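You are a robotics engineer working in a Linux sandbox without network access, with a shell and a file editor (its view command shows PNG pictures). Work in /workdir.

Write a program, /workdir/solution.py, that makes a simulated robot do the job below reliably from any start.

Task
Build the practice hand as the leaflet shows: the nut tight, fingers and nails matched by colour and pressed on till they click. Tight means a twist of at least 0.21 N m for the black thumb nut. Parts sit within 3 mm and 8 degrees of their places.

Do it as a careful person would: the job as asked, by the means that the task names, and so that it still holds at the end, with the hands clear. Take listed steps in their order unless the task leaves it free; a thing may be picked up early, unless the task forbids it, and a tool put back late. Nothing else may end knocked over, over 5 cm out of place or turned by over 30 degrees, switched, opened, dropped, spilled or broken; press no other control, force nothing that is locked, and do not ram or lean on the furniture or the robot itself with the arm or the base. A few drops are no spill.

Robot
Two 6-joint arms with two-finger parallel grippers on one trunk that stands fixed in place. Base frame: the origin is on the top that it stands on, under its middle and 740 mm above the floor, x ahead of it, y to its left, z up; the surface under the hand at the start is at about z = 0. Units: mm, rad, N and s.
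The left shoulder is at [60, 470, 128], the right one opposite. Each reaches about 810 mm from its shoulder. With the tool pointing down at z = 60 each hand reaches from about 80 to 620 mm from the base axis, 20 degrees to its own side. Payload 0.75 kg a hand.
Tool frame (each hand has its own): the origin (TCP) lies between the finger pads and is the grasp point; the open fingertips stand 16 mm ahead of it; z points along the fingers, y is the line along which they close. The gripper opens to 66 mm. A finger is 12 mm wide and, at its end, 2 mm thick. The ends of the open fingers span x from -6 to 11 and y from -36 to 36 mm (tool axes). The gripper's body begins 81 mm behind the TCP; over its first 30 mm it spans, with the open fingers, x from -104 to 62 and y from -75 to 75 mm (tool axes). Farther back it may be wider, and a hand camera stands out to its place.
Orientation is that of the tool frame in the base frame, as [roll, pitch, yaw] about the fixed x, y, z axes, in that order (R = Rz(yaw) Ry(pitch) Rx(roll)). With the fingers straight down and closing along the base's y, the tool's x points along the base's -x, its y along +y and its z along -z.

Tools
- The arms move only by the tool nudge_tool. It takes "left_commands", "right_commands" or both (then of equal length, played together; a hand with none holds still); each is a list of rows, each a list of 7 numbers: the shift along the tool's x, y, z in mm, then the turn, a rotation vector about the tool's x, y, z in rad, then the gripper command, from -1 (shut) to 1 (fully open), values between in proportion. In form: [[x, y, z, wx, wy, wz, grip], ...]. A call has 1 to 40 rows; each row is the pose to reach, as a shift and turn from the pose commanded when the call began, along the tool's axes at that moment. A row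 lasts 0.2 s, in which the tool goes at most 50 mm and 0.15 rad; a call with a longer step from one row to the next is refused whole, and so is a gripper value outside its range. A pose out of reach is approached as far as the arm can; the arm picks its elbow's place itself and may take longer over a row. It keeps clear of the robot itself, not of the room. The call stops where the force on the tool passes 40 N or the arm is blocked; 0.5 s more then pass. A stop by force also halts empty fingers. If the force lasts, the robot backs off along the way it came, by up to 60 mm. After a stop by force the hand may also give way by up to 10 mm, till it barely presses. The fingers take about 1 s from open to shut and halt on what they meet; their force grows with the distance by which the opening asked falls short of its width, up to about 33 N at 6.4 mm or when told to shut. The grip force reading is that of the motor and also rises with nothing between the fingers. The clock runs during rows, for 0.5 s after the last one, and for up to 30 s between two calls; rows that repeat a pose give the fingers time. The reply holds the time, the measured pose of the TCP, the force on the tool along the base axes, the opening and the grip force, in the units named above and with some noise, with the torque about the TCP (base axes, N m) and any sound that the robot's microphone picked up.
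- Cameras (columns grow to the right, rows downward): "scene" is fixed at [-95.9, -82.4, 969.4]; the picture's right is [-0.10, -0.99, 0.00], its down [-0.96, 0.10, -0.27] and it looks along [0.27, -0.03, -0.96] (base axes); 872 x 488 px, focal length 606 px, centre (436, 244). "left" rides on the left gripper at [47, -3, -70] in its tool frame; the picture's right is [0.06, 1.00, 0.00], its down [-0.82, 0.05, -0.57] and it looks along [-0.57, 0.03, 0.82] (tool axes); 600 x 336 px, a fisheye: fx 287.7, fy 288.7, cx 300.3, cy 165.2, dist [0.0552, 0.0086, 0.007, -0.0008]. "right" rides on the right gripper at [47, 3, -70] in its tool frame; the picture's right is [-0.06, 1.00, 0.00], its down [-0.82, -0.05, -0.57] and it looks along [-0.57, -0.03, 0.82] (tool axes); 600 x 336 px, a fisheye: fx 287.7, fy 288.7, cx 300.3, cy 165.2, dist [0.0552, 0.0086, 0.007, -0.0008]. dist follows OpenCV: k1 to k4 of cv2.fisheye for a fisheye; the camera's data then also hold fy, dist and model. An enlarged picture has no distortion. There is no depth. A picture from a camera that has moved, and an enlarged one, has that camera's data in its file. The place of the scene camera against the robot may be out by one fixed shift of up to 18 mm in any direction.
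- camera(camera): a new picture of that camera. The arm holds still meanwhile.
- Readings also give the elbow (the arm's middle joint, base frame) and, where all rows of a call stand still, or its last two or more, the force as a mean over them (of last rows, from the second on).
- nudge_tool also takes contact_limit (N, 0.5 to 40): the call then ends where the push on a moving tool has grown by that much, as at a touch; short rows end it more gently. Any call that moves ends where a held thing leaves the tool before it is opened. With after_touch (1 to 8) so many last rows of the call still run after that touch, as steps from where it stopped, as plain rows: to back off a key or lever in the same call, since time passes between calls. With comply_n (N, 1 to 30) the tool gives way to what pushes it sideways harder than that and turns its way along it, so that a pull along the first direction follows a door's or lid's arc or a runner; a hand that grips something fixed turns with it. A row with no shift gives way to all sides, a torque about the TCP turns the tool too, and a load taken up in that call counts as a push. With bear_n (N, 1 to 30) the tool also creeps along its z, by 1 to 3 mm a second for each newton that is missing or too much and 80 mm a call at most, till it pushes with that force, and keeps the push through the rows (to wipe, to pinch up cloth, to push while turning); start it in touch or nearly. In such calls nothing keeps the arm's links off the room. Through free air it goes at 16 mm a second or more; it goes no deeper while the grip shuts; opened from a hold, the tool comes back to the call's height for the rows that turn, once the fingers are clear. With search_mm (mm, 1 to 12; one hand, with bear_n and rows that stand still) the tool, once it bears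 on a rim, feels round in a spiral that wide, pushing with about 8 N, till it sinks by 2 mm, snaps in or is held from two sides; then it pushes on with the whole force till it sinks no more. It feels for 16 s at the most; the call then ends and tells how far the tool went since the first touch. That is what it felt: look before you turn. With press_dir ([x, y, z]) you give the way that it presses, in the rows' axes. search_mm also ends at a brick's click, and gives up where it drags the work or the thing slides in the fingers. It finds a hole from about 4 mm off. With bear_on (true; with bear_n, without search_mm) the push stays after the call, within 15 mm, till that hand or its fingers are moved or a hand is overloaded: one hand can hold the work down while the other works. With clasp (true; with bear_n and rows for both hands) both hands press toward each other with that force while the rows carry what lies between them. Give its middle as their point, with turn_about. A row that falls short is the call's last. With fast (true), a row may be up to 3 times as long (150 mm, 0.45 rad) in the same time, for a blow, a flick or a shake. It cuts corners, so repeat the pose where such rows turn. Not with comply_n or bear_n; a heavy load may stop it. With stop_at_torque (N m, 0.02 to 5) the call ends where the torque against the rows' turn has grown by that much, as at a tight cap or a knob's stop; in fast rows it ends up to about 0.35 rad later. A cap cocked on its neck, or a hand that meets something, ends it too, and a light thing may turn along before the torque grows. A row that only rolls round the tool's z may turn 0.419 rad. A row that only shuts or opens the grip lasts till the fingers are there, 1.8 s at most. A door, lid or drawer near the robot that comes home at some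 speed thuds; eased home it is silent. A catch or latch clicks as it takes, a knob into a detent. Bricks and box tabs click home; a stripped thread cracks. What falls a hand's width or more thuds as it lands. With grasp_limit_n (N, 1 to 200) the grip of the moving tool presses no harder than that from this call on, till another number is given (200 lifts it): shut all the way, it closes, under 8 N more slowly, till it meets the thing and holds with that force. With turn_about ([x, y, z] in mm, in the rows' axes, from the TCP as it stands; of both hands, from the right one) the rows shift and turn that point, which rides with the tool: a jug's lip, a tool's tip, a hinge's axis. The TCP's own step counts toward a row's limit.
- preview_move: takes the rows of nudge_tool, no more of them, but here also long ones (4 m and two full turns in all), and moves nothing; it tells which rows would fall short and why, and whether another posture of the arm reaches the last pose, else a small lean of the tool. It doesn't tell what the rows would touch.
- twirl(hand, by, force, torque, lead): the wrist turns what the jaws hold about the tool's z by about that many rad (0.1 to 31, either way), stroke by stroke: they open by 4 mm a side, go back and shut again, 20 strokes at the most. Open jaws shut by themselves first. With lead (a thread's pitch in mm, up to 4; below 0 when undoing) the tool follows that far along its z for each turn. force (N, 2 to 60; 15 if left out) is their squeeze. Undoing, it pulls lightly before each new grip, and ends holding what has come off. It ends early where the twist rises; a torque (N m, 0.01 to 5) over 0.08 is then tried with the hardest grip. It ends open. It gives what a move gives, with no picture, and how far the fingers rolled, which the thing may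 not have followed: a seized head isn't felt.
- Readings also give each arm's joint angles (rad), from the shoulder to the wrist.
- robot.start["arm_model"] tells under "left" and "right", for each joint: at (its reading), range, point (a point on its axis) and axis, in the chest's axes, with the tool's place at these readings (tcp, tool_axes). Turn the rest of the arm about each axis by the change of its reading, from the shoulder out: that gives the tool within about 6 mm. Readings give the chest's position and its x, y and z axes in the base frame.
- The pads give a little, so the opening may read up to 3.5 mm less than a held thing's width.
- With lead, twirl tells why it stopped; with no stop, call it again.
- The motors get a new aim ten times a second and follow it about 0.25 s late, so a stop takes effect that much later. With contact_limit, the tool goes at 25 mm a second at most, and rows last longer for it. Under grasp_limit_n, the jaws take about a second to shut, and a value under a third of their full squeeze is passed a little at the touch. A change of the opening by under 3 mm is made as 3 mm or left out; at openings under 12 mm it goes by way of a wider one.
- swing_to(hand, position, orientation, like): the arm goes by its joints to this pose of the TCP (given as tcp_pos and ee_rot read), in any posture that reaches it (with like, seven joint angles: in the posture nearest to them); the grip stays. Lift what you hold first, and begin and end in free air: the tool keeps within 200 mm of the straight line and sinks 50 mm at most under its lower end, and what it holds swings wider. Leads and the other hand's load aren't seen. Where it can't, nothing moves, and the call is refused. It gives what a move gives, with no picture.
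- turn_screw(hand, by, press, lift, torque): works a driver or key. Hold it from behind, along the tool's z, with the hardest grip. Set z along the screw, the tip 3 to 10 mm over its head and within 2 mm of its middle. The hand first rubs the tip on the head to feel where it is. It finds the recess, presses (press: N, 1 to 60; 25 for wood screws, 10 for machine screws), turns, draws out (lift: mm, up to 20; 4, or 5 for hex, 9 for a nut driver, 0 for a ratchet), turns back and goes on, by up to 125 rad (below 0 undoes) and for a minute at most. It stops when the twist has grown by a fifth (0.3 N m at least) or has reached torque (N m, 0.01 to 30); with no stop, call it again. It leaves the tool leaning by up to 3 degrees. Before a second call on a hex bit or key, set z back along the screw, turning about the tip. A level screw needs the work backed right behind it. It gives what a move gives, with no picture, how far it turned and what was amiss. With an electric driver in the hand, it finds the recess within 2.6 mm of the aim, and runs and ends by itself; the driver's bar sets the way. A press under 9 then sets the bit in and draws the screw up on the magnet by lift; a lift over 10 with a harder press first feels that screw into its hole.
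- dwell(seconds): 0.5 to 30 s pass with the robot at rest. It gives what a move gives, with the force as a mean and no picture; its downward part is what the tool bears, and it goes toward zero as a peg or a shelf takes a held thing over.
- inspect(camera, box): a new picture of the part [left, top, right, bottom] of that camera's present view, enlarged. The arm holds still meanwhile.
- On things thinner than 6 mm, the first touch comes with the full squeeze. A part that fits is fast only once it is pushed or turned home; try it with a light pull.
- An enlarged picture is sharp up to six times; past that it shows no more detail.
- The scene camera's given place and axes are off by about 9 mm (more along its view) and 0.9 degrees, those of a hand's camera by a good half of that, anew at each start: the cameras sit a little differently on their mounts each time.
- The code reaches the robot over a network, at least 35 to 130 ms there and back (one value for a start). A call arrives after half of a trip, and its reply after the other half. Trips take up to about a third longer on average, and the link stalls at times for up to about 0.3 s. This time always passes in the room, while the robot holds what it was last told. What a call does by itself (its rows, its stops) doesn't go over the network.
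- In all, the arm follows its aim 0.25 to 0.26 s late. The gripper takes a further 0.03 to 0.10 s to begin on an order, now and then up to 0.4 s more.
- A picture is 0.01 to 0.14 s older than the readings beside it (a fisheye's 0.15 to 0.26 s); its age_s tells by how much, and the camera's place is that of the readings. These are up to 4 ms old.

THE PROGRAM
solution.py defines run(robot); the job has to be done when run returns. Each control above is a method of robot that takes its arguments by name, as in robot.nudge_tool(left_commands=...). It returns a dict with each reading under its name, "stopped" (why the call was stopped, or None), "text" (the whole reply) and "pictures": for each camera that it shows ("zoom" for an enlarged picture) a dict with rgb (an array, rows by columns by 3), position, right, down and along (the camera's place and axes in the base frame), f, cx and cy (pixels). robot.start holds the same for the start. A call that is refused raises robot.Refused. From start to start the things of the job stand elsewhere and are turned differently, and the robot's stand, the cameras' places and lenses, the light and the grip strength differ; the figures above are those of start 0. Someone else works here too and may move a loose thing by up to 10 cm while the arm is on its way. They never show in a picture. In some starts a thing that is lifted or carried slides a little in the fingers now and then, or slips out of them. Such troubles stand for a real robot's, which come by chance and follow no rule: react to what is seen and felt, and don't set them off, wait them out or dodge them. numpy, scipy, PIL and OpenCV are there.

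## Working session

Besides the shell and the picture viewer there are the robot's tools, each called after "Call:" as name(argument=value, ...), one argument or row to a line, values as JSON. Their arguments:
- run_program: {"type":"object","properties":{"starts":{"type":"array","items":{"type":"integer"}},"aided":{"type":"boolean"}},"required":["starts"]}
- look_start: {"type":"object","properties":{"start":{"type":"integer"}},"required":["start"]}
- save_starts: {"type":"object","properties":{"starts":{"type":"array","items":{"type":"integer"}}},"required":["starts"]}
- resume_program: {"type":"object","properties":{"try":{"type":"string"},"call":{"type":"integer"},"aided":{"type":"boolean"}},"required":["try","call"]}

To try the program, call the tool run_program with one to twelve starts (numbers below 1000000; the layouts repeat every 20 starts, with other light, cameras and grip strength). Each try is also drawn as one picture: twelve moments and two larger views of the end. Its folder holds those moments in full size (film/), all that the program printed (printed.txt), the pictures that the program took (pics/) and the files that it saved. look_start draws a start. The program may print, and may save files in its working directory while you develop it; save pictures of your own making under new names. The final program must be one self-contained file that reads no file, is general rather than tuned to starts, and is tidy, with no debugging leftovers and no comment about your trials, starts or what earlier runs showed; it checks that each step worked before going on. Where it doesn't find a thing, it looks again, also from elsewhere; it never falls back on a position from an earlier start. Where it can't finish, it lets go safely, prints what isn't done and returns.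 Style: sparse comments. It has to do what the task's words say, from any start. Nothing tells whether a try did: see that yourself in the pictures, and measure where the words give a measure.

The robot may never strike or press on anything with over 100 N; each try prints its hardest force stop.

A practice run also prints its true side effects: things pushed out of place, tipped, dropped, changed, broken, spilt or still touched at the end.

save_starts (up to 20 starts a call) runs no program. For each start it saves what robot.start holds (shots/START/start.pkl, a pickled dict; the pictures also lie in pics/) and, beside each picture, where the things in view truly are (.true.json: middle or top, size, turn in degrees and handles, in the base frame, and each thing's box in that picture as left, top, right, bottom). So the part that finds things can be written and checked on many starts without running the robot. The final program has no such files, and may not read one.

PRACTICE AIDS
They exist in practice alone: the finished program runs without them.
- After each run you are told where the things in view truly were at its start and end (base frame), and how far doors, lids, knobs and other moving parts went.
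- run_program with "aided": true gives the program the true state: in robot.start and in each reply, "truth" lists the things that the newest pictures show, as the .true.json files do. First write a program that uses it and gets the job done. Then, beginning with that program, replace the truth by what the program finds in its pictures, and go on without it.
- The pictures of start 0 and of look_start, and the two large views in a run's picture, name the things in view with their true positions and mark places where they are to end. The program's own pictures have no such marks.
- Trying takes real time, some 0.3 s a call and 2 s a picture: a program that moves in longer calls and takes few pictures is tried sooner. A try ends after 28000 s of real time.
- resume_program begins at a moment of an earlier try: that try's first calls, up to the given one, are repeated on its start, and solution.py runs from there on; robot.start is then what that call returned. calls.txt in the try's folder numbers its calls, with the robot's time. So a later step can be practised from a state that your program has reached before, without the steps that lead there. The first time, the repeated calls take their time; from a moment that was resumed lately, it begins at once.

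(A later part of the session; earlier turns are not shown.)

```bash
cd /workdir; d=$(ls -d runs/* | tail -1); echo $d; tail -3 $d/printed.txt; grep -E "touch|push|plug|pressed|offset|picked|  #|STOP|EXC|^==" $d/notes.txt | cut -c1-110 | head -190
```

```text
runs/047_start9
== green_nail call 391 cpu 1
picked green nail width 14.0 tip in part [-0.25 -0.07  1.6 ] tilt 1.8 camera x 1.0
  touch [0.56 0.33 6.05] 8.6
  touch [-0.25  0.37  6.65] 7.3
    push 5 [158.93  25.83  60.22] [ -2.3 -10.2   1.3] 14.0
    push 8 [158.91  26.07  59.24] [-0.8  0.   9.2] 14.0
    push 11 [158.64  26.06  57.52] [-0.3 -1.4  9.9] 14.0
plug True [ 0.    0.59  1.41 -0.08 -2.4   0.05]
offset green nail [-0.13  0.31 -0.38 -0.17 -2.05  0.07] clicked False
  # 63 nudge_tool heard: snap
    push 7.0 [158.57  26.91  63.54] [ 0.3  0.  13.1] 0.0
pressed green nail True place [157.94  26.65  54.01]
offset green nail [-0.54 -0.86  0.17 -2.09 -3.41 -1.28] clicked True
== blue_nail call 460 cpu 16
picked blue nail width 14.8 tip in part [0.6  0.03 1.49] tilt 2.2 camera x 1.0
  touch [ 0.28 -0.25  5.48] 10.7
    push 5 [245.33  50.82  61.1 ] [ 1.2  2.8 10.1] 14.0
    push 8 [245.37  50.74  60.6 ] [ 4.5 11.5 16.4] 14.0
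    push 11 [245.28  50.55  59.2 ] [ 0.3 -3.1 12.2] 14.0
plug True [-1.32 -0.13  2.25  0.11  0.75 -0.38]
offset blue nail [-0.99  0.04  0.41  0.41  1.1  -0.17] clicked False
    push 7.0 [244.59  51.46  65.53] [ 2.1  6.1 12.3] 0.0
    push 10.0 [244.56  51.55  65.31] [ 1.1  2.6 14.3] 0.0
    push 13.0 [244.52  51.48  65.02] [ 1.9  4.2 17.7] 0.0
  # 127 nudge_tool heard: snap
    push 16.0 [245.12  50.72  62.51] [-0.6 -1.9 15.7] 0.0
pressed blue nail True place [244.88  51.96  55.52]
offset blue nail [-2.28 -0.98 -2.35 -0.6  -0.81 -0.93] clicked True
== yellow_finger call 524 cpu 33
picked yellow finger width 16.9 tip in part [12.86 -0.05  7.42] tilt 0.2 camera x -1.0
  touch [-0.04 -0.7   6.73] 8.2
  touch [-0.06  0.11  6.91] 7.6
    push 5 [186.78 -16.05  51.43] [2.4 6.1 9. ] 16.9
plug True [-0.99 -0.01  2.46 -0.58  1.12  0.04]
offset yellow finger [-0.97  0.02  1.02  0.7   1.51 -0.19] clicked False
    push 7.0 [200.88 -16.23  62.13] [ 4.2 10.8 17. ] 0.0
    push 10.0 [200.46 -16.47  62.13] [ 0.8  4.3 17.9] 0.0
    push 13.0 [200.38 -16.56  62.03] [ 3.2  8.5 20. ] 0.0
    push 16.0 [200.35 -16.55  61.94] [ 1.   1.9 19.3] 0.0
  # 201 nudge_tool heard: snap
    push 19.0 [200.71 -16.57  61.02] [ 2.3  3.  21.1] 0.0
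pressed yellow finger True place [200.76 -16.93  42.94]
offset yellow finger [-0.23  0.56  0.65  0.09  0.3  -0.16] clicked True
== orange_finger call 598 cpu 50
picked orange finger width 15.8 tip in part [12.26 -0.08  7.87] tilt 0.2 camera x -1.0
  touch [ 0.33 -0.27  5.6 ] 6.0
    push 5 [187.65 -43.86  51.92] [0.6 1.5 7.4] 15.8
plug True [-0.19  0.21  1.63 -0.21 -0.04 -0.25]
offset orange finger [-0.61 -0.31  0.3  -1.39  1.99  0.04] clicked False
    push 7.0 [202.02 -41.14  62.09] [ 1.   2.8 15.5] 0.0
  # 264 nudge_tool heard: snap
    push 10.0 [201.86 -41.14  61.08] [ 0.9  3.9 17.9] 0.0
pressed orange finger True place [201.09 -41.27  43.06]
offset orange finger [-0.29 -0.01  0.19 -1.    0.28  0.02] clicked True
== pink_finger call 661 cpu 68
picked pink finger width 14.8 tip in part [12.19 -0.08  7.93] tilt 0.2 camera x -1.0
  touch [0.24 0.38 4.19] 4.5
    push 5 [196.06 -70.28  51.86] [-0.3 -0.5  8. ] 14.8
plug True [-0.49  0.08  1.23  0.11  0.06  0.01]
offset pink finger [-0.69  0.24  0.75 -0.72  3.16 -0.2 ] clicked False
    push 7.0 [208.49 -64.48  62.05] [ 2.5  4.  15.8] 0.0
  # 326 nudge_tool heard: snap
    push 10.0 [208.18 -65.09  61.24] [ 0.6  1.8 15.1] 0.0
pressed pink finger True place [207.9  -64.82  43.13]
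offset pink finger [-0.22 -0.12 -0.51 -0.42 -0.28  0.62] clicked True
== yellow_nail call 723 cpu 87
picked yellow nail width 14.0 tip in part [-0.49  0.07  1.31] tilt 2.4 camera x 1.0
  touch [0.08 0.32 6.58] 11.1
    push 5 [140.25 -10.21  59.19] [-1.4 -4.5  6.1] 14.0
    push 8 [140.41 -10.44  58.36] [-1.1 -9.4  8.9] 14.0
  # 366 nudge_tool heard: snap
    push 11 [140.39 -10.32  56.47] [ 0.5 -0.4 15. ] 14.0
plug True [ 0.57  1.25  2.16  0.28 -2.12  0.01]
offset yellow nail [ 0.76 -0.29  1.08 -0.06 -0.42 -0.48] clicked True
== orange_nail call 767 cpu 105
picked orange nail width 14.0 tip in part [1.32 0.08 0.82] tilt 1.4 camera x 1.0
  touch [-0.04 -0.19  5.99] 9.1
    push 5 [145.1  -50.46  59.28] [-0.7 -0.5  9.1] 14.0
    push 8 [145.24 -50.51  58.07] [-1.2 -0.9 13. ] 14.0
  # 411 nudge_tool heard: snap
    push 11 [144.95 -50.61  56.48] [-1.7 -1.7 12.4] 14.0
plug True [ 0.48 -0.    1.35 -0.47 -0.64 -0.63]
offset orange nail [ 0.22  0.19  1.35 -0.09  0.6  -0.69] clicked True
== pink_nail call 812 cpu 121
picked pink nail width 14.0 tip in part [-0.98 -0.    1.51] tilt 2.0 camera x 1.0
  touch [-0.14 -0.26  6.42] 8.4
    push 5 [174.89 -80.53  59.84] [-1.1 -4.   6.2] 14.0
    push 8 [174.88 -80.7   58.86] [-0.1  0.1 11.6] 14.0
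plug True [ 0.28  0.19  3.05 -0.12 -0.78  0.27]
offset pink nail [-0.39  0.28  0.87 -0.37 -0.92  0.2 ] clicked False
    push 7.0 [172.56 -80.86  65.06] [ 0.9  3.2 14.1] 0.0
  # 479 nudge_tool heard: snap
    push 10.0 [172.57 -81.08  62.76] [ 2.1  6.  13.9] 0.0
pressed pink nail True place [172.57 -81.61  55.32]
offset pink nail [-0.51 -0.77 -1.3  -1.65 -1.82 -0.29] clicked True
== end call 876 cpu 145
```

```bash
cd /workdir/src; ls -la; wc -l *.py; cat mk.sh final.sh
```

```text
total 232
drwxr-xr-x  2 agent agent  4096 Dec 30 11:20 .
drwxr-xr-x 10 agent agent  4096 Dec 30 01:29 ..
-rw-r--r--  1 agent agent 12044 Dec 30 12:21 arm.py
-rw-r--r--  1 agent agent 11591 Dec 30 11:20 arm_v2.py
-rw-r--r--  1 agent agent  7870 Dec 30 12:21 dbg.py
-rwxr-xr-x  1 agent agent   136 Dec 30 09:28 final.sh
-rw-r--r--  1 agent agent  6240 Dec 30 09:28 find.py
-rw-r--r--  1 agent agent  2351 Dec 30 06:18 geo.py
-rw-r--r--  1 agent agent 26153 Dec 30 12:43 job.py
-rw-r--r--  1 agent agent 17951 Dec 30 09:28 job_old.py
-rw-r--r--  1 agent agent 24111 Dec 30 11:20 job_v2.py
-rw-r--r--  1 agent agent   129 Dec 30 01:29 lib.py
-rwxr-xr-x  1 agent agent   148 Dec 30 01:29 mk.sh
-rw-r--r--  1 agent agent  8738 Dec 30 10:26 parts.py
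-rw-r--r--  1 agent agent  1797 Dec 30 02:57 t_all.py
-rw-r--r--  1 agent agent  1342 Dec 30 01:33 t_blk.py
-rw-r--r--  1 agent agent   597 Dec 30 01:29 t_cal.py
-rw-r--r--  1 agent agent   714 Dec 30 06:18 t_fin.py
-rw-r--r--  1 agent agent  1443 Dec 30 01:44 t_id.py
-rw-r--r--  1 agent agent  1091 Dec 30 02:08 t_id2.py
-rw-r--r--  1 agent agent  1608 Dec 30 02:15 t_id3.py
-rw-r--r--  1 agent agent  1358 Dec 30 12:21 t_ins.py
-rw-r--r--  1 agent agent   175 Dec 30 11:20 t_nail.py
-rw-r--r--  1 agent agent     1 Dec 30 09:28 t_none.py
-rw-r--r--  1 agent agent   459 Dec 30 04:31 t_nut.py
-rw-r--r--  1 agent agent   722 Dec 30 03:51 t_nut2.py
-rw-r--r--  1 agent agent  1315 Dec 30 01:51 t_palm.py
-rw-r--r--  1 agent agent   583 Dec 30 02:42 t_palm2.py
-rw-r--r--  1 agent agent   851 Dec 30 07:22 t_peg.py
-rw-r--r--  1 agent agent  1153 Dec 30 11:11 t_prs.py
-rw-r--r--  1 agent agent   913 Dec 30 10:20 t_tip.py
-rw-r--r--  1 agent agent 14622 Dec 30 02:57 vision.py
   243 arm.py
   239 arm_v2.py
   112 dbg.py
   136 find.py
   115 geo.py
   508 job.py
   343 job_old.py
   474 job_v2.py
     2 lib.py
   149 parts.py
    30 t_all.py
    28 t_blk.py
    10 t_cal.py
    11 t_fin.py
    19 t_id.py
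    17 t_id2.py
    26 t_id3.py
    19 t_ins.py
     4 t_nail.py
     1 t_none.py
    10 t_nut.py
    13 t_nut2.py
    28 t_palm.py
     9 t_palm2.py
    18 t_peg.py
    20 t_prs.py
    18 t_tip.py
   324 vision.py
  2926 total
#!/bin/bash
cd /workdir/src; cat geo.py vision.py parts.py arm.py find.py job.py dbg.py "$1" > ../solution.py; python3 -m py_compile ../solution.py
#!/bin/bash
cd /workdir/src; cat geo.py vision.py parts.py arm.py find.py job.py > ../solution.py; python3 -m py_compile ../solution.py
```

```bash
cd /workdir/src; cat job.py
```

```text
# ---------------------------------------------------------------- the job

STATIONS = {"right": ((-90, -70, 170, 50, -15), (-110, -170, 110, 90, 0), (-130, -10, 120, -10, -10),
                      (-20, -50, 125, 100, 0), (-170, -90, 130, 30, 0), (-100, -40, 150, -60, -15)),
            "left": ((-90, 100, 170, -60, -15), (-170, 170, 110, -50, 0), (-30, 170, 120, -120, 0),
                     (-60, 50, 130, 0, 20), (-110, 120, 140, -90, 10), (-120, 70, 150, 0, -15))}
PECKS = np.array([(0, 0), (0, 0), (1, 0), (-1, 0), (0, 1), (0, -1), (0, 0), (2, 0), (-2, 0), (1, 1), (-1, -1), (1, -1), (-1, 1)])
STROKE, TIGHT = 2.9, .34
JAW_POINTS = [(x + k * dx, y + k * dy, 16 - 10 * k) for x, dx in ((-2.7, -3.6), (2.8, 0), (8.4, 1.7))
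              for y, dy in ((0, 1), (1.6, 4.5)) for k in (0, .5, 1, 2, 3)] + [(x, 42, -32) for x in (-23, 26)]
BODY_POINTS = [(x, s * y, z) for s in (-1, 1) for x, y, z in
               ((-40, 75, -81), (30, 75, -81), (-104, 25, -81), (-104, 25, -125), (-70, 25, -81), (66, 22, -58), (70, 22, -100))]


def floor_of(part):
    return NAIL_STAND if part in NAILS else WASHER_RAIL if part is WASHER else BOARD_TOP


def grips(part, dropped):
    """Ways to hold a part: the tool's pose in its frame, the turn that it gets on its seat, and a cost.
    At a lean of -25 degrees the camera looks straight down on the fingertips."""
    back, steep = np.pi, -25 * DEG
    if part is BLOCK:
        return [(spun(a) @ down(0, 0, 8, back, lean), a, lean - steep) for a in (0, 180) for lean in (steep, 0)]
    if part is PALM:
        return [(down(9, 0, 6, back, lean), 0, lean - steep) for lean in (steep, 0)]
    if part is WASHER:
        grip = down(0, 0, 2, back, -4 * DEG) if dropped else down(0, 0, .3, back, steep)
        return [(spun(a) @ grip, -a, abs(a) / 300) for a in range(-180, 180, 30)]
    if part is NUT:
        return [(spun(a) @ down(0, 0, 6.5, 0, steep), b - a, 0) for a in range(15, 360, 30) for b in (120, 150, 180)]
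    leans = [(a * DEG, side) for a in (-24, -12, 0, 12, 24) for side in (0, back)]
    if part in FINGERS:
        return [(down(12, 0, 8.5, side, lean), 0, .08 * side + .3 * abs(lean)) for lean, side in leans]
    return [(down(np.interp(lean * np.cos(side), (-.2, 0, .2), (-2, 0, 4)), 0, overhang(lean) - .7, side, lean),
             0, .08 * (back - side) + .8 * abs(lean)) for lean, side in leans]


class Job:
    """at: where the plate and the loose parts are; built: where the fitted parts are on the plate."""

    def __init__(self, robot):
        self.robot = robot
        self.arms = self.left, self.right = Arm(robot, "left"), Arm(robot, "right")
        self.scene_lens = robot.start["pictures"]["scene"]
        self.scene_cam = camera_pose(self.scene_lens)
        self.at, self.built, self.dropped, self.todo = {}, {PLATE: np.eye(4)}, set(), list(ORDER)

    def build(self):
        while self.todo:
            part = self.todo[0]
            self.put_on(self.right if part.colour else self.left, part)
            if part is NUT:
                self.screw_down(self.right)
            self.todo.remove(part)

    def get_ready(self):
        for _ in range(3):
            seen = self.find_plate()
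            self.scene_cam = self.at[PLATE] @ inv(seen) @ self.scene_cam
            if all(self.calibrate(arm) for arm in self.arms):
                return self.survey(ORDER)
        raise Trouble("the hand cameras could not make out the jaws and the plate")

    def finish(self):
        """Puts back what is still held, and takes both hands clear."""
        for arm in self.arms:
            try:
                if arm.load:
                    place = self.at[arm.load] @ inv(arm.held)
                    self.travel(arm, shift(z=16) @ place, 112)
                    self.descend(arm, place)
                    self.release(arm, arm.load)
            except Slip as slip:
                print(slip)
            arm.jaws_to(max(arm.width + 5, 30))
            self.park(arm)

    # ------------------------------------------------------------ looking

    def scene(self, *areas):
        c, pictures = self.scene_lens, []
        size = np.array(c["rgb"].shape[1::-1])
        for arm in self.arms:
            self.park(arm)
        for x0, x1, y0, y1 in areas:
            X = apply(inv(self.scene_cam), [[x, y, 15] for x in (x0, x1) for y in (y0, y1)])
            p = np.clip(X[:, :2] / X[:, 2:] * c["f"] + [c["cx"], c["cy"]], 0, size)
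            if np.ptp(p, axis=0).min() > 10:
                box = [int(k) for k in (*p.min(0), *p.max(0))]
                pictures.append(Picture(self.robot.inspect(camera="scene", box=box)["pictures"]["zoom"]))
        return View(pictures, self.scene_cam)

    def find_plate(self):
        """Sets the plate where the scene camera's rays meet the board; gives its pose as that camera sees it."""
        grid = np.mgrid[130:360:8, -160:130:8, -40:41:4].reshape(3, -1).T
        poses = np.array([flat(x, y, 0, a * DEG) @ shift(84.5) for x, y, a in grid])
        for margin in (0, 40, 80):
            found = search_plate(self.scene((40 - margin, 460, -330 - margin, 290 + margin)), poses)
            if found.share("edge") > .4:
                break
        else:
            raise Trouble("the plate was not found")
        x, y = apply(found.T, PLATE.middle)[:2]
        seen = fit([self.scene((x - 135, x + 135, y - 120, y + 120))], self.assembly(), found.T,
                   (20, 20, 20, .7, .7, 5), 3, levelled(found.T, PLATE.middle), PLATE.middle).T
        eye, middle = self.scene_cam[:3, 3], apply(seen, PLATE.middle)
        middle = eye + (middle - eye) * (PLATE.middle[2] - eye[2]) / (middle[2] - eye[2])
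        self.at[PLATE] = flat(*middle, yaw_of(seen)) @ shift(*-PLATE.middle)
        return seen

    def calibrate(self, arm):
        """Looks at the plate from several sides to learn where the readings truly put the hand."""
        plate, sightings, mount, misfit = self.at[PLATE], [], None, np.inf
        arm.jaws_to(30)
        for x, y, z, yaw, lean in STATIONS[arm.name]:
            arm.move(plate @ down(x, y, z, yaw * DEG, lean * DEG))
            if mount is None:
                if not calibrate_camera(arm):
                    continue
                mount = arm.mount
            view = arm.look(around(PLATE, plate, 8 if sightings else 45))
            errors = scatter((4, 4, 4, 1, 1, 1), 500) if sightings else scatter((16, 16, 14, 4, 4, 3), 8000)
            found = search_plate(view, view.cam @ errors @ inv(view.cam) @ plate)
            if PLATE.match(found) > GOOD and found.count() > 100:
                sightings.append((arm.q, plate @ inv(found.T) @ view.cam))
                misfit = calibrate_joints(arm, sightings, mount)
            if len(sightings) == 4:
                break
        self.park(arm)
        return len(sightings) > 2 and misfit < 10

    def survey(self, parts, avoid=()):
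        view = self.scene(*[(x, x + 265, y, y + 470) for x in (-30, 205) for y in (-470, -40)])
        for part in parts:
            self.at.pop(part, None)
            self.spot(view, part, (-20, 440, -450, 420), [floor_of(part), BOARD_TOP], avoid, FAIR)

    def spot(self, view, part, area, floors, avoid=(), enough=GOOD):
        """Searches a view for the part, lying at one height after another."""
        fitted = [(apply(self.at[PLATE] @ T, p.middle), 15) for p, T in self.built.items() if p in FINGERS and part in FINGERS]
        best = None
        for k, floor in enumerate(floors):
            if all(abs(floor - other) > 4 for other in floors[:k]):
                found = search(view, part, area, floor, fitted + list(avoid))
                if found and part.match(found) > enough:
                    best, enough = found, part.match(found)
            if best and (enough > .85 or part not in self.dropped):
                break
        if best:
            self.at[part] = best.T
        return bool(best)

    def look_for(self, arm, part):
        """Looks with the hand's camera where the part is thought to be."""
        margin = 45 if part in self.dropped else 14
        (x, y, _), r = apply(self.at[part], part.middle), part.size + margin
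        floors = [self.at[part][2, 3], floor_of(part), BOARD_TOP, 0, PLATE_TOP] + [30, 42, 54, 62] * (part in self.dropped)
        return self.spot(arm.look(around(part, self.at[part], margin)), part, (x - r, x + r, y - r, y + r), floors)

    def locate(self, arm, part, avoid):
        """Looks for a part all over the table: from above, then with the hand's camera."""
        self.survey([part], avoid)
        for x, y in ((x, y * arm.side) for y in (290, 170, 50, -60) for x in (150, 300)):
            if part in self.at:
                return
            self.travel(arm, down(x, y, 150, -arm.side * np.pi / 2, -25 * DEG), 150)
            self.spot(arm.look(ball((x, y, 10), 120)), part, (x - 110, x + 110, y - 90, y + 90),
                      [floor_of(part), BOARD_TOP, PLATE_TOP, 54], avoid)
        if part not in self.at:
            raise Trouble(f"the {part.name} was not found")

    def sight(self, arm, spot, size=22, extra=None):
        """Measures the assembly round a spot of it, and the part in the jaws; extra is one more (part, place) on it."""
        for _ in range(3):
            plate = self.at[PLATE]
            near = [(arm.load, arm.tool @ arm.held)] if arm.load else [(extra[0], plate @ extra[1])] if extra else []
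            view = arm.look(*[around(p, T, 5) for p, T in near], ball(apply(plate, spot), size), wide=True)
            if arm.load:
                self.in_hand(arm, view, 1)
                view, near = view.behind([(arm.load.features, arm.tool @ arm.held)]), []
            for sigma, gap in (((2, 2, 1.5, .4, .4, .6), 1.5), ((7, 7, 2, .4, .4, 3), 4)):
                found = refind(view.behind([(p.features, T) for p, T in near]), self.assembly(), plate, sigma, spot, gap=gap)
                if found.share() > FAIR:
                    self.at[PLATE] = found.T
                    return view
            stand = shift(z=25) @ inv(plate) @ arm.tool
            self.find_plate()
            self.travel(arm, self.at[PLATE] @ stand, 130)
        raise Trouble("the hand on the plate was not recognised")

    def in_hand(self, arm, view, sigma):
        for s in (sigma, 4):
            found = refind(view, arm.load.features, arm.tool @ arm.held, np.repeat([s, 2 * s], 3), apply(inv(arm.held), TIP))
            if found.share() > GOOD:
                break
        arm.held = inv(arm.tool) @ found.T

    def things(self, *apart):
        loose = [(p.features, T) for p, T in self.at.items() if p not in self.built and p not in apart]
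        return loose + [(p.features, self.at[PLATE] @ T) for p, T in self.built.items() if p not in apart]

    def assembly(self):
        return [f.moved(T) for p, T in self.built.items() for f in p.features]

    # ------------------------------------------------------------ moving

    def other(self, arm):
        return self.left if arm is self.right else self.right

    def park(self, arm):
        rest = down(310, 420 * arm.side, 230)
        if norm(arm.tip - apply(rest, TIP)) > 30:
            self.travel(arm, rest, 130)

    def travel(self, arm, T, height):
        """Up, across with the fingertips at least at height, and down to T."""
        a, b = arm.tip, apply(T, TIP)
        if norm((a - b)[:2]) < 15 and norm(logr(arm.tool[:3, :3].T @ T[:3, :3])) < .25:
            return arm.move(T)
        if a[2] < height - 3:
            arm.move(shift(z=height - a[2]) @ arm.tool, hold=0)
        arm.resync()
        return arm.move(*[shift(z=height - b[2]) @ T] * int(b[2] < height - 3), T)

    def descend(self, arm, T):
        """Down on T in ever smaller steps, so as not to pass it; stops at a touch."""
        arm.settle(shift(z=5) @ T, within=.7)
        free = arm.force[2]
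        for _ in range(12):
            height = arm.miss(T)[1]
            if height < .7 or arm.force[2] > free + 6 or not arm.creep(max(.7 * height, 1)):
                break
        arm.rest()

    def room(self, arm, T, width, *apart):
        """Clearance of the gripper at T: 1 is ample, 0 is touching."""
        tips = [(x, s * (width / 2 + y), z) for s in (-1, 1) for x, y, z in JAW_POINTS]
        P = apply(T, np.vstack([tips, BODY_POINTS]))
        x, y, z = apply(arm.shoulder @ inv(arm.base), P).T
        leaflet, pole, bases = (395 + .66 * z - x) / 1.2, np.hypot(x, y), np.hypot(x - 60, np.abs(y) - 470)
        gap = np.min([leaflet, pole - np.where(z < 30, 55, 35), bases - np.where(z < 35, 125, 80)], axis=0)
        gap[len(tips):] = np.minimum(gap[len(tips):], P[len(tips):, 2] - BOARD_TOP)
        for feats, U in self.things(*apart):
            local = apply(inv(U), P)
            for f in feats:
                if f.solid:
                    gap = np.minimum(gap, (local @ f.planes[:, :3].T + f.planes[:, 3]).max(1))
        return min(gap[:len(tips)].min() / 4, gap[len(tips):].min() / 20, 1)

    # ------------------------------------------------------------ picking up

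    def choose_grip(self, arm, part):
        """The grip with the most reach and room at both ends; gives it, and the turn on the seat."""
        def worth(way):
            grip, turn, cost = way
            T, goal = self.at[part] @ grip, self.at[PLATE] @ self.home(part, turn) @ grip
            reach = min(arm.margin(T, .22), arm.margin(shift(z=60) @ T, .22), arm.margin(goal),
                        arm.margin(shift(z=max(35, part.rise + 15)) @ goal))
            room = min(self.room(arm, T, part.opening, part), self.room(arm, goal, part.opening, *self.at) + .5)
            return min(reach / .12, room) - cost - .3 * tilt_of(T @ DOWN)
        return max(grips(part, part in self.dropped), key=worth)[:2]

    def pick(self, arm, part):
        """Takes the part up; gives the turn that it is to get on its seat."""
        empty = []
        for _ in range(8):
            if part not in self.at:
                self.locate(arm, part, empty)
            arm.jaws_to(part.opening, 15 if part is WASHER else 200)
            self.travel(arm, shift(z=60) @ self.at[part] @ self.choose_grip(arm, part)[0], 110)
            if not self.look_for(arm, part):
                empty = empty[-2:] + [(apply(self.at.pop(part), part.middle), 6)]
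                continue
            grip, turn = self.choose_grip(arm, part)
            self.travel(arm, shift(z=16) @ self.at[part] @ grip, self.at[part][2, 3] + 60)
            found = refind(arm.look(around(part, self.at[part], 3)), part.features, self.at[part],
                           (1.5, 1.5, 1.5, .4, .4, 1.5), part.middle, part.match)
            if part.match(found) < GOOD:
                continue
            self.at[part] = found.T
            self.descend(arm, arm.pose_at(arm.solve(found.T @ grip)))
            arm.jaws_to(0)
            if not -4.5 < arm.width - part.width < 2.5:
                self.release(arm, part, part.opening)
                continue
            arm.load, arm.held = part, twist(untwist(inv(arm.tool) @ found.T @ grip) * [1, 0, 1, 0, 1, 0]) @ inv(grip)
            arm.lift(25, 10)
            self.in_hand(arm, arm.look(around(part, arm.tool @ arm.held, 4)), 1.5)
            return turn
        raise Trouble(f"the {part.name} could not be picked up")

    def release(self, arm, part, opening=None):
        arm.load = None
        arm.jaws_to(opening or part.width + (4.5 if part.colour else 12))
        arm.lift(28 if part.colour else max(35, STUD_TOP + 20 - arm.tip[2]))

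    # ------------------------------------------------------------ putting on

    def home(self, part, turn=0):
        return self.built[part.parent] @ part.home @ spun(turn)

    def put_on(self, arm, part):
        self.park(self.other(arm))
        for _ in range(6):
            arm.clicked, turn = False, 0
            try:
                turn = self.pick(arm, part)
                if part.colour:
                    self.measure_parent(arm, part)
                self.insert(arm, part, self.home(part, turn))
                arm.rest()
            except Slip:
                pass
            T, placed = arm.tool @ arm.held, arm.load or arm.clicked
            self.release(arm, part)
            if placed and self.secure(arm, part, self.home(part, turn)):
                return
            self.dropped.add(part)
            self.at[part] = levelled(T, part.middle) if placed else flat(*T[:2, 3], BOARD_TOP, yaw_of(T))
        raise Trouble(f"the {part.name} could not be fitted")

    def measure_parent(self, arm, part):
        """Measures the peg or slot from beside it, where the held part leaves it in sight."""
        parent = part.parent
        self.travel(arm, self.at[PLATE] @ self.home(part) @ shift(18, 0, 22) @ inv(arm.held), 100)
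        view = self.sight(arm, self.home(part)[:3, 3])
        found = refind(view.behind(self.things(parent, part)), parent.features, self.at[PLATE] @ self.built[parent],
                       (.7, .7, .3, .3, .3, .5), part.home[:3, 3])
        if found.share() > FAIR:
            self.built[parent] = inv(self.at[PLATE]) @ found.T

    def insert(self, arm, part, home):
        """Lines the part up and lowers it; where it catches, it is lifted and tried a little aside."""
        mouth = home[:3, 3] if part.colour else np.array([0, 0, STUD_TOP])
        nose_up = turned(ry(-2 * DEG * (part in NAILS)), (0, 0, -part.rise))
        height = part.rise
        for peck in PECKS * (.45 if part.colour else .8):
            for clear in (10, 3.5, None):
                seat = self.at[PLATE] @ home @ shift(*peck) @ nose_up @ inv(arm.held)
                point = apply(arm.held, (0, 0, -part.rise) if part in NAILS else apply(inv(home), (*mouth[:2], home[2, 3])))
                if clear == 10:
                    self.travel(arm, shift(z=height + clear) @ seat, 112)
                elif clear:
                    arm.settle(shift(z=height + clear) @ seat, point)
                if clear:
                    self.sight(arm, mouth)
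            if part.colour:
                if self.plug(arm, seat, point, home):
                    return
            else:
                arm.settle(shift(z=height + 3.5) @ seat, point, .45)
                left = self.lower(arm, seat, point, 4 if part is WASHER else 2)
                if left < 2.2:
                    return
                height = min(arm.miss(seat, point)[1], part.rise)
        raise Trouble(f"the {part.name} would not go on")

    def lower(self, arm, seat, point, until):
        """Down the stud with a light push, wriggling where it catches; gives how far it stays over until."""
        stalls, last, trim, rise = 0, np.inf, np.zeros(2), arm.load.rise
        while True:
            miss = apply(arm.tool, point) - apply(seat, point)
            stalls = stalls + 1 if miss[2] > last - 1.5 else 0
            if miss[2] < until + 2.2 * bool(stalls) or stalls > 4 * (miss[2] < rise - 3) or arm.adrift:
                return miss[2] - until
            trim, last = np.clip(trim - .5 * miss[:2], -3, 3), miss[2]
            T = shift(*trim, miss[2] - (7 if miss[2] > rise - 3 else 14 if stalls else 10)) @ seat
            wriggle = [turned(rz(1.5 * DEG * d[0]), apply(T, point)) @ shift(*d) @ T
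                       for d in ring(0, 0, 0, min(stalls, 3), 6, stalls)] if stalls > 1 else []
            arm.sink(T, *wriggle, T)

    def plug(self, arm, seat, point, home):
        """Sets a finger or nail down gently until it stands true, and works it in; tells whether it is well in."""
        rise, trim = arm.load.rise, np.zeros(2)
        for _ in range(6):
            arm.settle(shift(*trim, rise + 2.8) @ seat, point, .5)
            arm.creep(arm.miss(seat, point)[1] - rise + 2)
            miss = apply(arm.tool, point) - apply(seat, point)
            if norm(miss[:2]) < .6 or miss[2] < rise - 1.8:
                break
            trim = np.clip(trim - .4 * miss[:2], -1, 1)
        for force in (5, 8, 11, 14, 17, 20, 23):
            height = arm.miss(seat, point)[1]
            if height < 3 or force > 12 and height > rise - .6 or arm.clicked or not arm.push(force, .024):
                break
        arm.rest()
        self.sight(arm, home[:3, 3])
        x, y, z = (inv(self.at[PLATE] @ home) @ arm.tool @ arm.held)[:3, 3]
        return arm.clicked or z < rise - (1.4 if np.hypot(x, y) < .6 and force > 20 else 2.2)

    def secure(self, arm, part, home):
        """Presses a finger or nail home, and tells whether the part now sits as it should."""
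        for force, back in ((28, .8), (31, 2), (31, -.5), (34, 1)):
            if not part.colour or arm.clicked:
                break
            off = self.offset(arm, part, home @ shift(z=2))
            if off is None or norm(off[:2]) > 3:
                return False
            arm.clicked = self.press(part, home @ shift(-back * (part in NAILS)), force)
        if part.colour and not arm.clicked:
            raise Trouble(f"the {part.name} would not click home")
        off = self.offset(arm, part, home)
        sits = part.colour or off is not None and norm(off[:2]) < 2 and off[2] < 2.5 and norm(off[3:5]) < 5 * DEG
        if sits:
            self.built[part] = home if off is None else home @ flat(*off[:2], 0, off[5])
        return sits

    def offset(self, arm, part, place):
        """How the part lies against a place on the plate, or None where it is not seen there."""
        if norm(arm.tip - apply(self.at[PLATE] @ place, part.middle)) > 150:
            self.park(self.other(arm))
            self.travel(arm, self.at[PLATE] @ place @ shift(z=28) @ inv(arm.held), 110)
        view = self.sight(arm, apply(place, part.middle), 70, (part, place))
        T = self.at[PLATE] @ place
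        found = refind(view.behind(self.things(part)), part.features, T, (1, 1, 2, 2, 2, 2), part.middle)
        return untwist(inv(T) @ found.T) if found.share() > FAIR else None

    def press(self, part, place, force):
        """Pushes on the part over its peg with the upright, shut jaws set across it; tells whether it clicked."""
        def worth(way):
            arm, T = way[0], self.at[PLATE] @ way[1]
            reach = min(arm.margin(T), arm.margin(shift(z=35) @ T)) / .12
            return min(reach, self.room(arm, shift(z=10) @ T, 0)) + .1 * (arm is self.right) - .01 * abs(arm.solve(T)[5] - arm.q[5])
        top = PAD_END + (14.5 if part in FINGERS else 6)
        arm, T = max(((arm, place @ down(0, 0, top, a)) for arm in self.arms for a in (-np.pi / 2, np.pi / 2)), key=worth)
        self.park(self.other(arm))
        self.travel(arm, self.at[PLATE] @ shift(z=20) @ T, 100)
        self.sight(arm, place[:3, 3], 40, (part, place))
        T, arm.clicked = self.at[PLATE] @ T, False
        arm.jaws_to(0)
        arm.settle(shift(z=7) @ T, within=.7)
        arm.creep(arm.miss(T)[1])
        for push in np.linspace(7, force, 8):
            if arm.clicked or arm.miss(T)[1] < -4 or not arm.push(push, .015):
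                break
        arm.rest()
        arm.lift(32)
        arm.jaws_to(part.width + 5)
        return arm.clicked

    # ------------------------------------------------------------ the nut

    def screw_down(self, arm):
        """Runs the nut down its thread stroke by stroke, and tightens it."""
        self.park(self.left)
        arm.jaws_to(NUT.opening, 200)
        self.travel(arm, self.at[PLATE] @ NUT.home @ down(0, 0, 30, 200 * DEG), 120)
        self.sight(arm, (0, 0, STUD_TOP), 70)
        friction = []
        for _ in range(16):
            self.grip_nut(arm, -TIP[0] - .5)
            if arm.roll(STROKE, .1, PITCH * (STROKE - arm.q[5]) / 2 / np.pi, stop_at_torque=.12):
                friction.append(arm.torque[2])
                continue
            self.grip_nut(arm, -.7)
            if self.built[NUT][2, 3] < NUT_SEAT + 2.5 and self.tighten(arm, np.clip(np.median(friction or [.1]), .03, .2)):
                return self.release(arm, NUT)
        self.release(arm, NUT)
        raise Trouble("the thumb nut did not come tight")

    def grip_nut(self, arm, offset):
        """Takes the nut across two flats with the wrist wound back."""
        for _ in range(4):
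            arm.jaws_to(NUT.opening)
            arm.resync()
            arm.roll(-STROKE, .4)
            nut = self.at[PLATE] @ self.built[NUT]
            found = refind(arm.look(around(NUT, nut, 5)), NUT.features, nut, (2, 2, 1.5, .5, .5, 12), NUT.middle)
            if found.share() < FAIR:
                arm.lift(max(STUD_TOP + 20 - arm.tip[2], 3))
                self.sight(arm, (0, 0, STUD_TOP), 70)
                continue
            nut = levelled(found.T, NUT.middle)
            self.at[PLATE] = shift(*(nut - self.at[PLATE])[:2, 3]) @ self.at[PLATE]
            self.built[NUT] = inv(self.at[PLATE]) @ nut
            turns = [arm.solve(nut @ spun(a) @ down(offset, 0, 7.5)) for a in range(15, 360, 30)]
            T = arm.pose_at(min(turns, key=lambda q: abs(q[5] + STROKE - .17)))
            side, height = arm.miss(T)
            if side > .9 or abs(height) > 2:
                arm.settle(T, within=.6)
                arm.rest()
            else:
                arm.roll(arm.solve(T)[5], .1)
            arm.jaws_to(0)
            if abs(arm.width - NUT.width) < 3.5:
                return
        raise Trouble("the thumb nut could not be gripped on its stud")

    def tighten(self, arm, friction):
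        """Twists on in small steps; tells whether the twist, less the wrist's own friction, got well past the mark."""
        twists = [0.]
        while len(twists) < 26 and np.mean(twists[-2:]) < TIGHT:
            arm.play([arm.aim + [0, 0, 0, 0, 0, .025]] * 3)
            twists.append(arm.torque[2] - friction)
        arm.roll(arm.q[5], .1)
        return np.convolve(twists, [.5, .5]).max() > TIGHT - .07


def run(robot):
    job = Job(robot)
    try:
        job.get_ready()
        job.build()
        print("The practice hand is built.")
    except Exception as trouble:
        print(f"Stopped: {trouble}. Not done: {', '.join(part.name for part in job.todo)}.")
    job.finish()
```

```bash
cd /workdir/src; cat arm.py
```

```text
# ---------------------------------------------------------------- the arms

DOWN = pose(np.diag([-1., 1, -1]))
TIP, PAD_END, PAD_HALF = np.array([2.8, 0, 16]), 2.4, 5.5
UPPER, FORE, HAND, CROOK = np.hypot(60, 300), 300, 200, np.arctan2(60, 300)
LOW = np.array([-3.0, -1.75, .45, -1.5, .15, -3.0])
HIGH = np.array([3.0, 1.19, 3.05, 1.5, 2.17, 3.0])
PLAY, STIFFNESS = np.array([5, 30, 15, 6, 12, 8]) / 1000, np.repeat([290e3, 36e3], 3)


class Trouble(Exception):
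    pass


class Slip(Trouble):
    pass


def forward(q):
    """The tool's pose from the shoulder."""
    return (pose(rz(q[0]) @ ry(q[1])) @ pose(ry(q[2]), (60, 0, 300)) @ shift(z=FORE)
            @ pose(rz(q[3]) @ ry(q[4]) @ rz(q[5])) @ shift(z=HAND))


def inverse(T):
    x, y, z = T[:3, 3] - HAND * T[:3, 2]
    bend = np.arccos(np.clip((x * x + y * y + z * z - UPPER ** 2 - FORE ** 2) / (2 * UPPER * FORE), -1, 1))
    waist, elbow = np.arctan2(y, x), bend + CROOK
    shoulder = np.arctan2(np.hypot(x, y), z) - np.arctan2(FORE * np.sin(bend), UPPER + FORE * np.cos(bend)) - CROOK
    M = (rz(waist) @ ry(shoulder + elbow)).T @ T[:3, :3]
    return np.array([waist, shoulder, elbow, np.arctan2(M[1, 2], M[0, 2]), np.arccos(np.clip(M[2, 2], -1, 1)),
                     np.arctan2(M[2, 1], -M[2, 0])])


def down(x, y, z, yaw=0., lean=0.):
    """Tool pose with the fingertips at x, y, z; at yaw 0 the camera is on the -x side, and lean lowers it."""
    return flat(x, y, z, yaw) @ pose(ry(-lean)) @ DOWN @ shift(*-TIP)


def overhang(lean):
    """How far the pads' lowest corner lies below the fingertips."""
    return PAD_END * np.cos(lean) + PAD_HALF * abs(np.sin(lean))


class Arm:
    """q: motor angles as read; aim: as commanded. base, offset and mount turn them into true poses.
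    load is the part in the jaws, and held its pose in the tool's frame."""

    def __init__(self, robot, name):
        self.robot, self.name, self.side = robot, name, 1 if name == "left" else -1
        self.shoulder = shift(60, 470 * self.side, 128)
        self.lens = robot.start["pictures"][name]
        self.given_mount = pose(ry(-35.08 * DEG) @ rz(np.pi / 2), (47, -2.7 * self.side, -70))
        self.given_mount[:3, :3] = rz(-3.425 * DEG * self.side) @ self.given_mount[:3, :3]
        self.base, self.offset, self.mount = self.shoulder, np.zeros(6), self.given_mount
        self.slack = np.array([[-2.5, -34, -15, -3, -4, -4], [2.5, -4, 0, 3, 8, 4]]) / 1000
        self.clicked, self.load, self.held = False, None, None
        self.take(robot.start)
        self.aim, self.goal, self.lead, self.adrift = self.q, self.q, np.zeros(6), True
        self.grip, self.squeeze = self.width / 33 - 1, 200

    def take(self, reply):
        R = Rot.from_euler("xyz", reply[self.name + "_ee_rot"]).as_matrix()
        self.q = inverse(inv(self.shoulder) @ pose(R, reply[self.name + "_tcp_pos"]))
        self.width = reply[self.name + "_width"]
        self.force = np.array(reply.get(self.name + "_mean force", reply[self.name + "_force"]))
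        self.torque = np.array(reply[self.name + "_torque"])
        self.reply = reply
        for sound in re.findall(r"\b(snap|click|pop)", " ".join(re.findall(r"heard:.*", reply["text"]))):
            self.clicked = sound != "pop"
        return reply

    def pose_at(self, q):
        return self.base @ forward(q + self.offset)

    @property
    def tool(self):
        return self.pose_at(self.q)

    @property
    def tip(self):
        return apply(self.tool, TIP)

    def solve(self, T):
        q = inverse(inv(self.base) @ T) - self.offset
        q[5] = wrap(q[5])
        if min(abs(q[5]), abs(self.q[5])) > 2.93:
            q[5] = self.q[5] + wrap(q[5] - self.q[5])
        return np.clip(q, LOW - .01, HIGH + .01)

    def margin(self, T, roll=0.):
        """How far (rad) the joints stay from their limits at this pose, if the roll may be that far off."""
        q = inverse(inv(self.base) @ T) - self.offset
        q[5] = max(abs(wrap(q[5])) - roll, 0)
        return min(np.minimum(q - LOW, HIGH - q).min(), q[2] + self.offset[2] - LOW[2])

    def send(self, path, **options):
        back = inv(forward(self.aim))
        rows = [[*untwist(back @ forward(q)).tolist(), float(self.grip)] for q in path]
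        reply = self.take(self.robot.nudge_tool(**{self.name + "_commands": rows}, **options))
        self.aim = np.array(path[-1])
        if reply["stopped"] or "out of reach" in reply["text"]:
            self.aim, self.adrift = self.q + self.slack.mean(0), True
        if self.load and (self.width < self.load.width - 6 or "left the tool" in (reply["stopped"] or "")):
            part, self.load = self.load, None
            raise Slip(f"the {part.name} slipped out")
        return reply

    def resync(self):
        """After a stop the commanded pose is unknown; a swing to where the tool is sets it anew."""
        if self.adrift:
            aim = np.clip(self.q + self.slack.mean(0), -3.04, 3.04)
            T = self.shoulder @ forward(aim)
            like = np.insert(aim * ([-1, 1, 1, -1, 1, -1] if self.side > 0 else 1), 2, 0)
            try:
                self.take(self.robot.swing_to(hand=self.name, position=T[:3, 3].tolist(), like=like.tolist(),
                                              orientation=Rot.from_matrix(T[:3, :3]).as_euler("xyz").tolist()))
                self.aim, self.adrift = aim, False
            except self.robot.Refused:
                pass

    def line(self, start, T, speed):
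        """Motor angles, a row each, that take the fingertips straight to T; the roll stays within its range."""
        A, goal = self.pose_at(start), self.solve(T)
        a, b = apply(A, TIP), apply(T, TIP)
        n = int(1.5 * max(norm(b - a) / speed, np.abs(goal - start).max() / .09, norm(logr(A[:3, :3].T @ T[:3, :3])) / .11)) + 1
        path = []
        for s in np.arange(1, n) / n:
            s = s * s * (3 - 2 * s)
            z = unit(A[:3, 2] * (1 - s) + T[:3, 2] * s)
            x = unit(np.cross([0, 1, .01], z))
            q = self.solve(pose(np.c_[x, np.cross(z, x), z], a * (1 - s) + b * s - TIP[2] * z))
            path.append(np.r_[q[:5], start[5] * (1 - s) + goal[5] * s])
        return path + [goal]

    def play(self, path, **options):
        rows, last = [], self.aim
        for q in path:
            step = untwist(inv(forward(last)) @ forward(q))
            n = int(max(norm(step[:3]) / 45, norm(step[3:]) / .14)) + 1
            rows += [last + (q - last) * k / n for k in range(1, n + 1)]
            last = q
        for k in range(0, len(rows), 40):
            reply = self.send(rows[k:k + 40], **options)
            if reply["stopped"]:
                break
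        return reply

    def move(self, *poses, speed=36., hold=1, free=True):
        """Through the poses; each joint's command runs ahead by its friction, which moves in free air measure."""
        path = [self.q]
        for T in poses:
            path += self.line(path[-1], T, speed)
        path = np.array(path)
        lag, aims = np.clip(self.aim - self.q, *self.slack), []
        for step, q in zip(np.diff(path, axis=0), path[1:]):
            lag = np.clip(lag + 2 * step, *self.slack)
            aims.append(q + lag)
        reply = self.play(aims + aims[-1:] * hold)
        if free and hold and not self.adrift:
            late = path[-1] - path[max(len(path) - 5, 0)]
            self.learn(np.where(np.abs(late) > .02, np.sign(late), 0))
        return not reply["stopped"]

    def learn(self, way):
        surprise = np.clip(self.aim - self.q - np.where(way > 0, self.slack[1], self.slack[0]), -PLAY, PLAY) * np.abs(way)
        self.slack = self.slack + surprise * np.where([way < 0, way > 0], .5, .3)
        width = np.clip(self.slack[1] - self.slack[0], .6 * PLAY, 1.6 * PLAY)
        self.slack = np.where(way > 0, [self.slack[1] - width, self.slack[1]], [self.slack[0], self.slack[0] + width])

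    def miss(self, T, point=TIP):
        """How far a point of the tool is beside its place at T, and how far above it."""
        e = apply(self.tool, point) - apply(T, point)
        return norm(e[:2]), e[2]

    def settle(self, T, point=TIP, within=1., tries=12):
        """The joints move in jerks, so the tool comes down on T again and again until it stands well."""
        goal = self.goal = self.solve(T)
        back = self.solve(shift(z=12) @ T) - goal
        way, still = np.where(back < 0, 1, -1), np.abs(back) < [.006, 0, 0, .006, 0, .006]
        back -= .003 * way
        for k in range(tries):
            near, far = np.where(way > 0, self.slack[::-1], self.slack)
            path = [goal + back + lag for lag in (far, far, (near + far) / 2)]
            if self.play(path + [goal + near + back * s for s in (1, .8, .6, .4, .2, 0, 0)])["stopped"]:
                return False
            self.learn(way)
            self.lead = np.where(still, self.q - goal + self.slack.mean(0), near)
            side, height = self.miss(T, point)
            if side < within * (1 + k / 8) and abs(height) < 2.5 and norm(logr(T[:3, :3].T @ self.tool[:3, :3])) < .7 * DEG:
                return True
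        return False

    def sink(self, *poses, speed=2.5):
        """Goes on from where it settled, with the same lead in each joint."""
        path = [self.goal]
        for T in poses:
            change = self.solve(T) - path[-1]
            n = int(max(norm(apply(T, TIP) - apply(self.pose_at(path[-1]), TIP)) / speed, np.abs(change).max() / .03)) + 1
            path += [path[-1] + change * k / n for k in range(1, n + 1)]
        self.goal = path[-1]
        return not self.play([q + self.lead for q in path[1:] + path[-1:]])["stopped"]

    def creep(self, depth):
        return self.sink(shift(z=-depth) @ self.pose_at(self.goal), speed=1.5)

    def push(self, force, wobble=0.):
        """Bears straight down on what it touches: each joint's command leads by what that force bends it.
        With wobble, the wrist circles by so many rad meanwhile."""
        lever = np.array([apply(self.pose_at(self.q + d), TIP)[2] - self.tip[2] for d in np.eye(6) * 1e-4]) * 1e4
        T = self.pose_at(self.goal)
        self.goal = self.solve(shift(z=self.tip[2] - apply(T, TIP)[2]) @ T)
        aim = self.goal + self.lead - force * lever / STIFFNESS
        circle = [aim + np.r_[0, 0, 0, d] for d in ring(0, 0, 0, wobble, 8)] if wobble else []
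        return not self.play([(self.aim + aim) / 2, *circle, aim, aim])["stopped"]

    def lift(self, height, speed=36.):
        self.move(shift(z=height) @ self.tool, speed=speed, free=False)

    def rest(self):
        """Takes the lead out of the command, so that friction holds every joint where it is."""
        self.play([self.q + self.slack.mean(0)] * 2)

    def roll(self, angle, step, drop=0., **options):
        """Turns the wrist to a joint angle, going drop mm down on the way."""
        goal = self.solve(shift(z=-drop) @ self.pose_at(self.aim)) if drop else self.aim
        path = np.linspace(self.aim, np.r_[goal[:5], angle], int(abs(angle - self.aim[5]) / step) + 2)[1:]
        return all(not self.send(path[k:k + 40], **options)["stopped"] for k in range(0, len(path), 40))

    def jaws_to(self, width, squeeze=None):
        self.grip = float(np.clip(width / 33 - 1, -1, 1))
        options = {} if squeeze in (None, self.squeeze) else {"grasp_limit_n": squeeze}
        self.squeeze = squeeze or self.squeeze
        self.send([self.aim] * 3, **options)

    def look(self, *regions, wide=False):
        """An enlarged picture for each set of points; q follows what the picture's own reading says."""
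        boxes = [fisheye_box(self.lens, apply(inv(self.tool @ self.mount), P)) for P in regions] + [[0, 0, 600, 336]] * wide
        shots = [self.robot.inspect(camera=self.name, box=box)["pictures"]["zoom"] for box in boxes]
        self.q = inverse(inv(self.shoulder) @ camera_pose(shots[0]) @ inv(self.given_mount))
        return View([Picture(p) for p in shots], self.tool @ self.mount, [(jaws(self.width, None), self.tool)])
```

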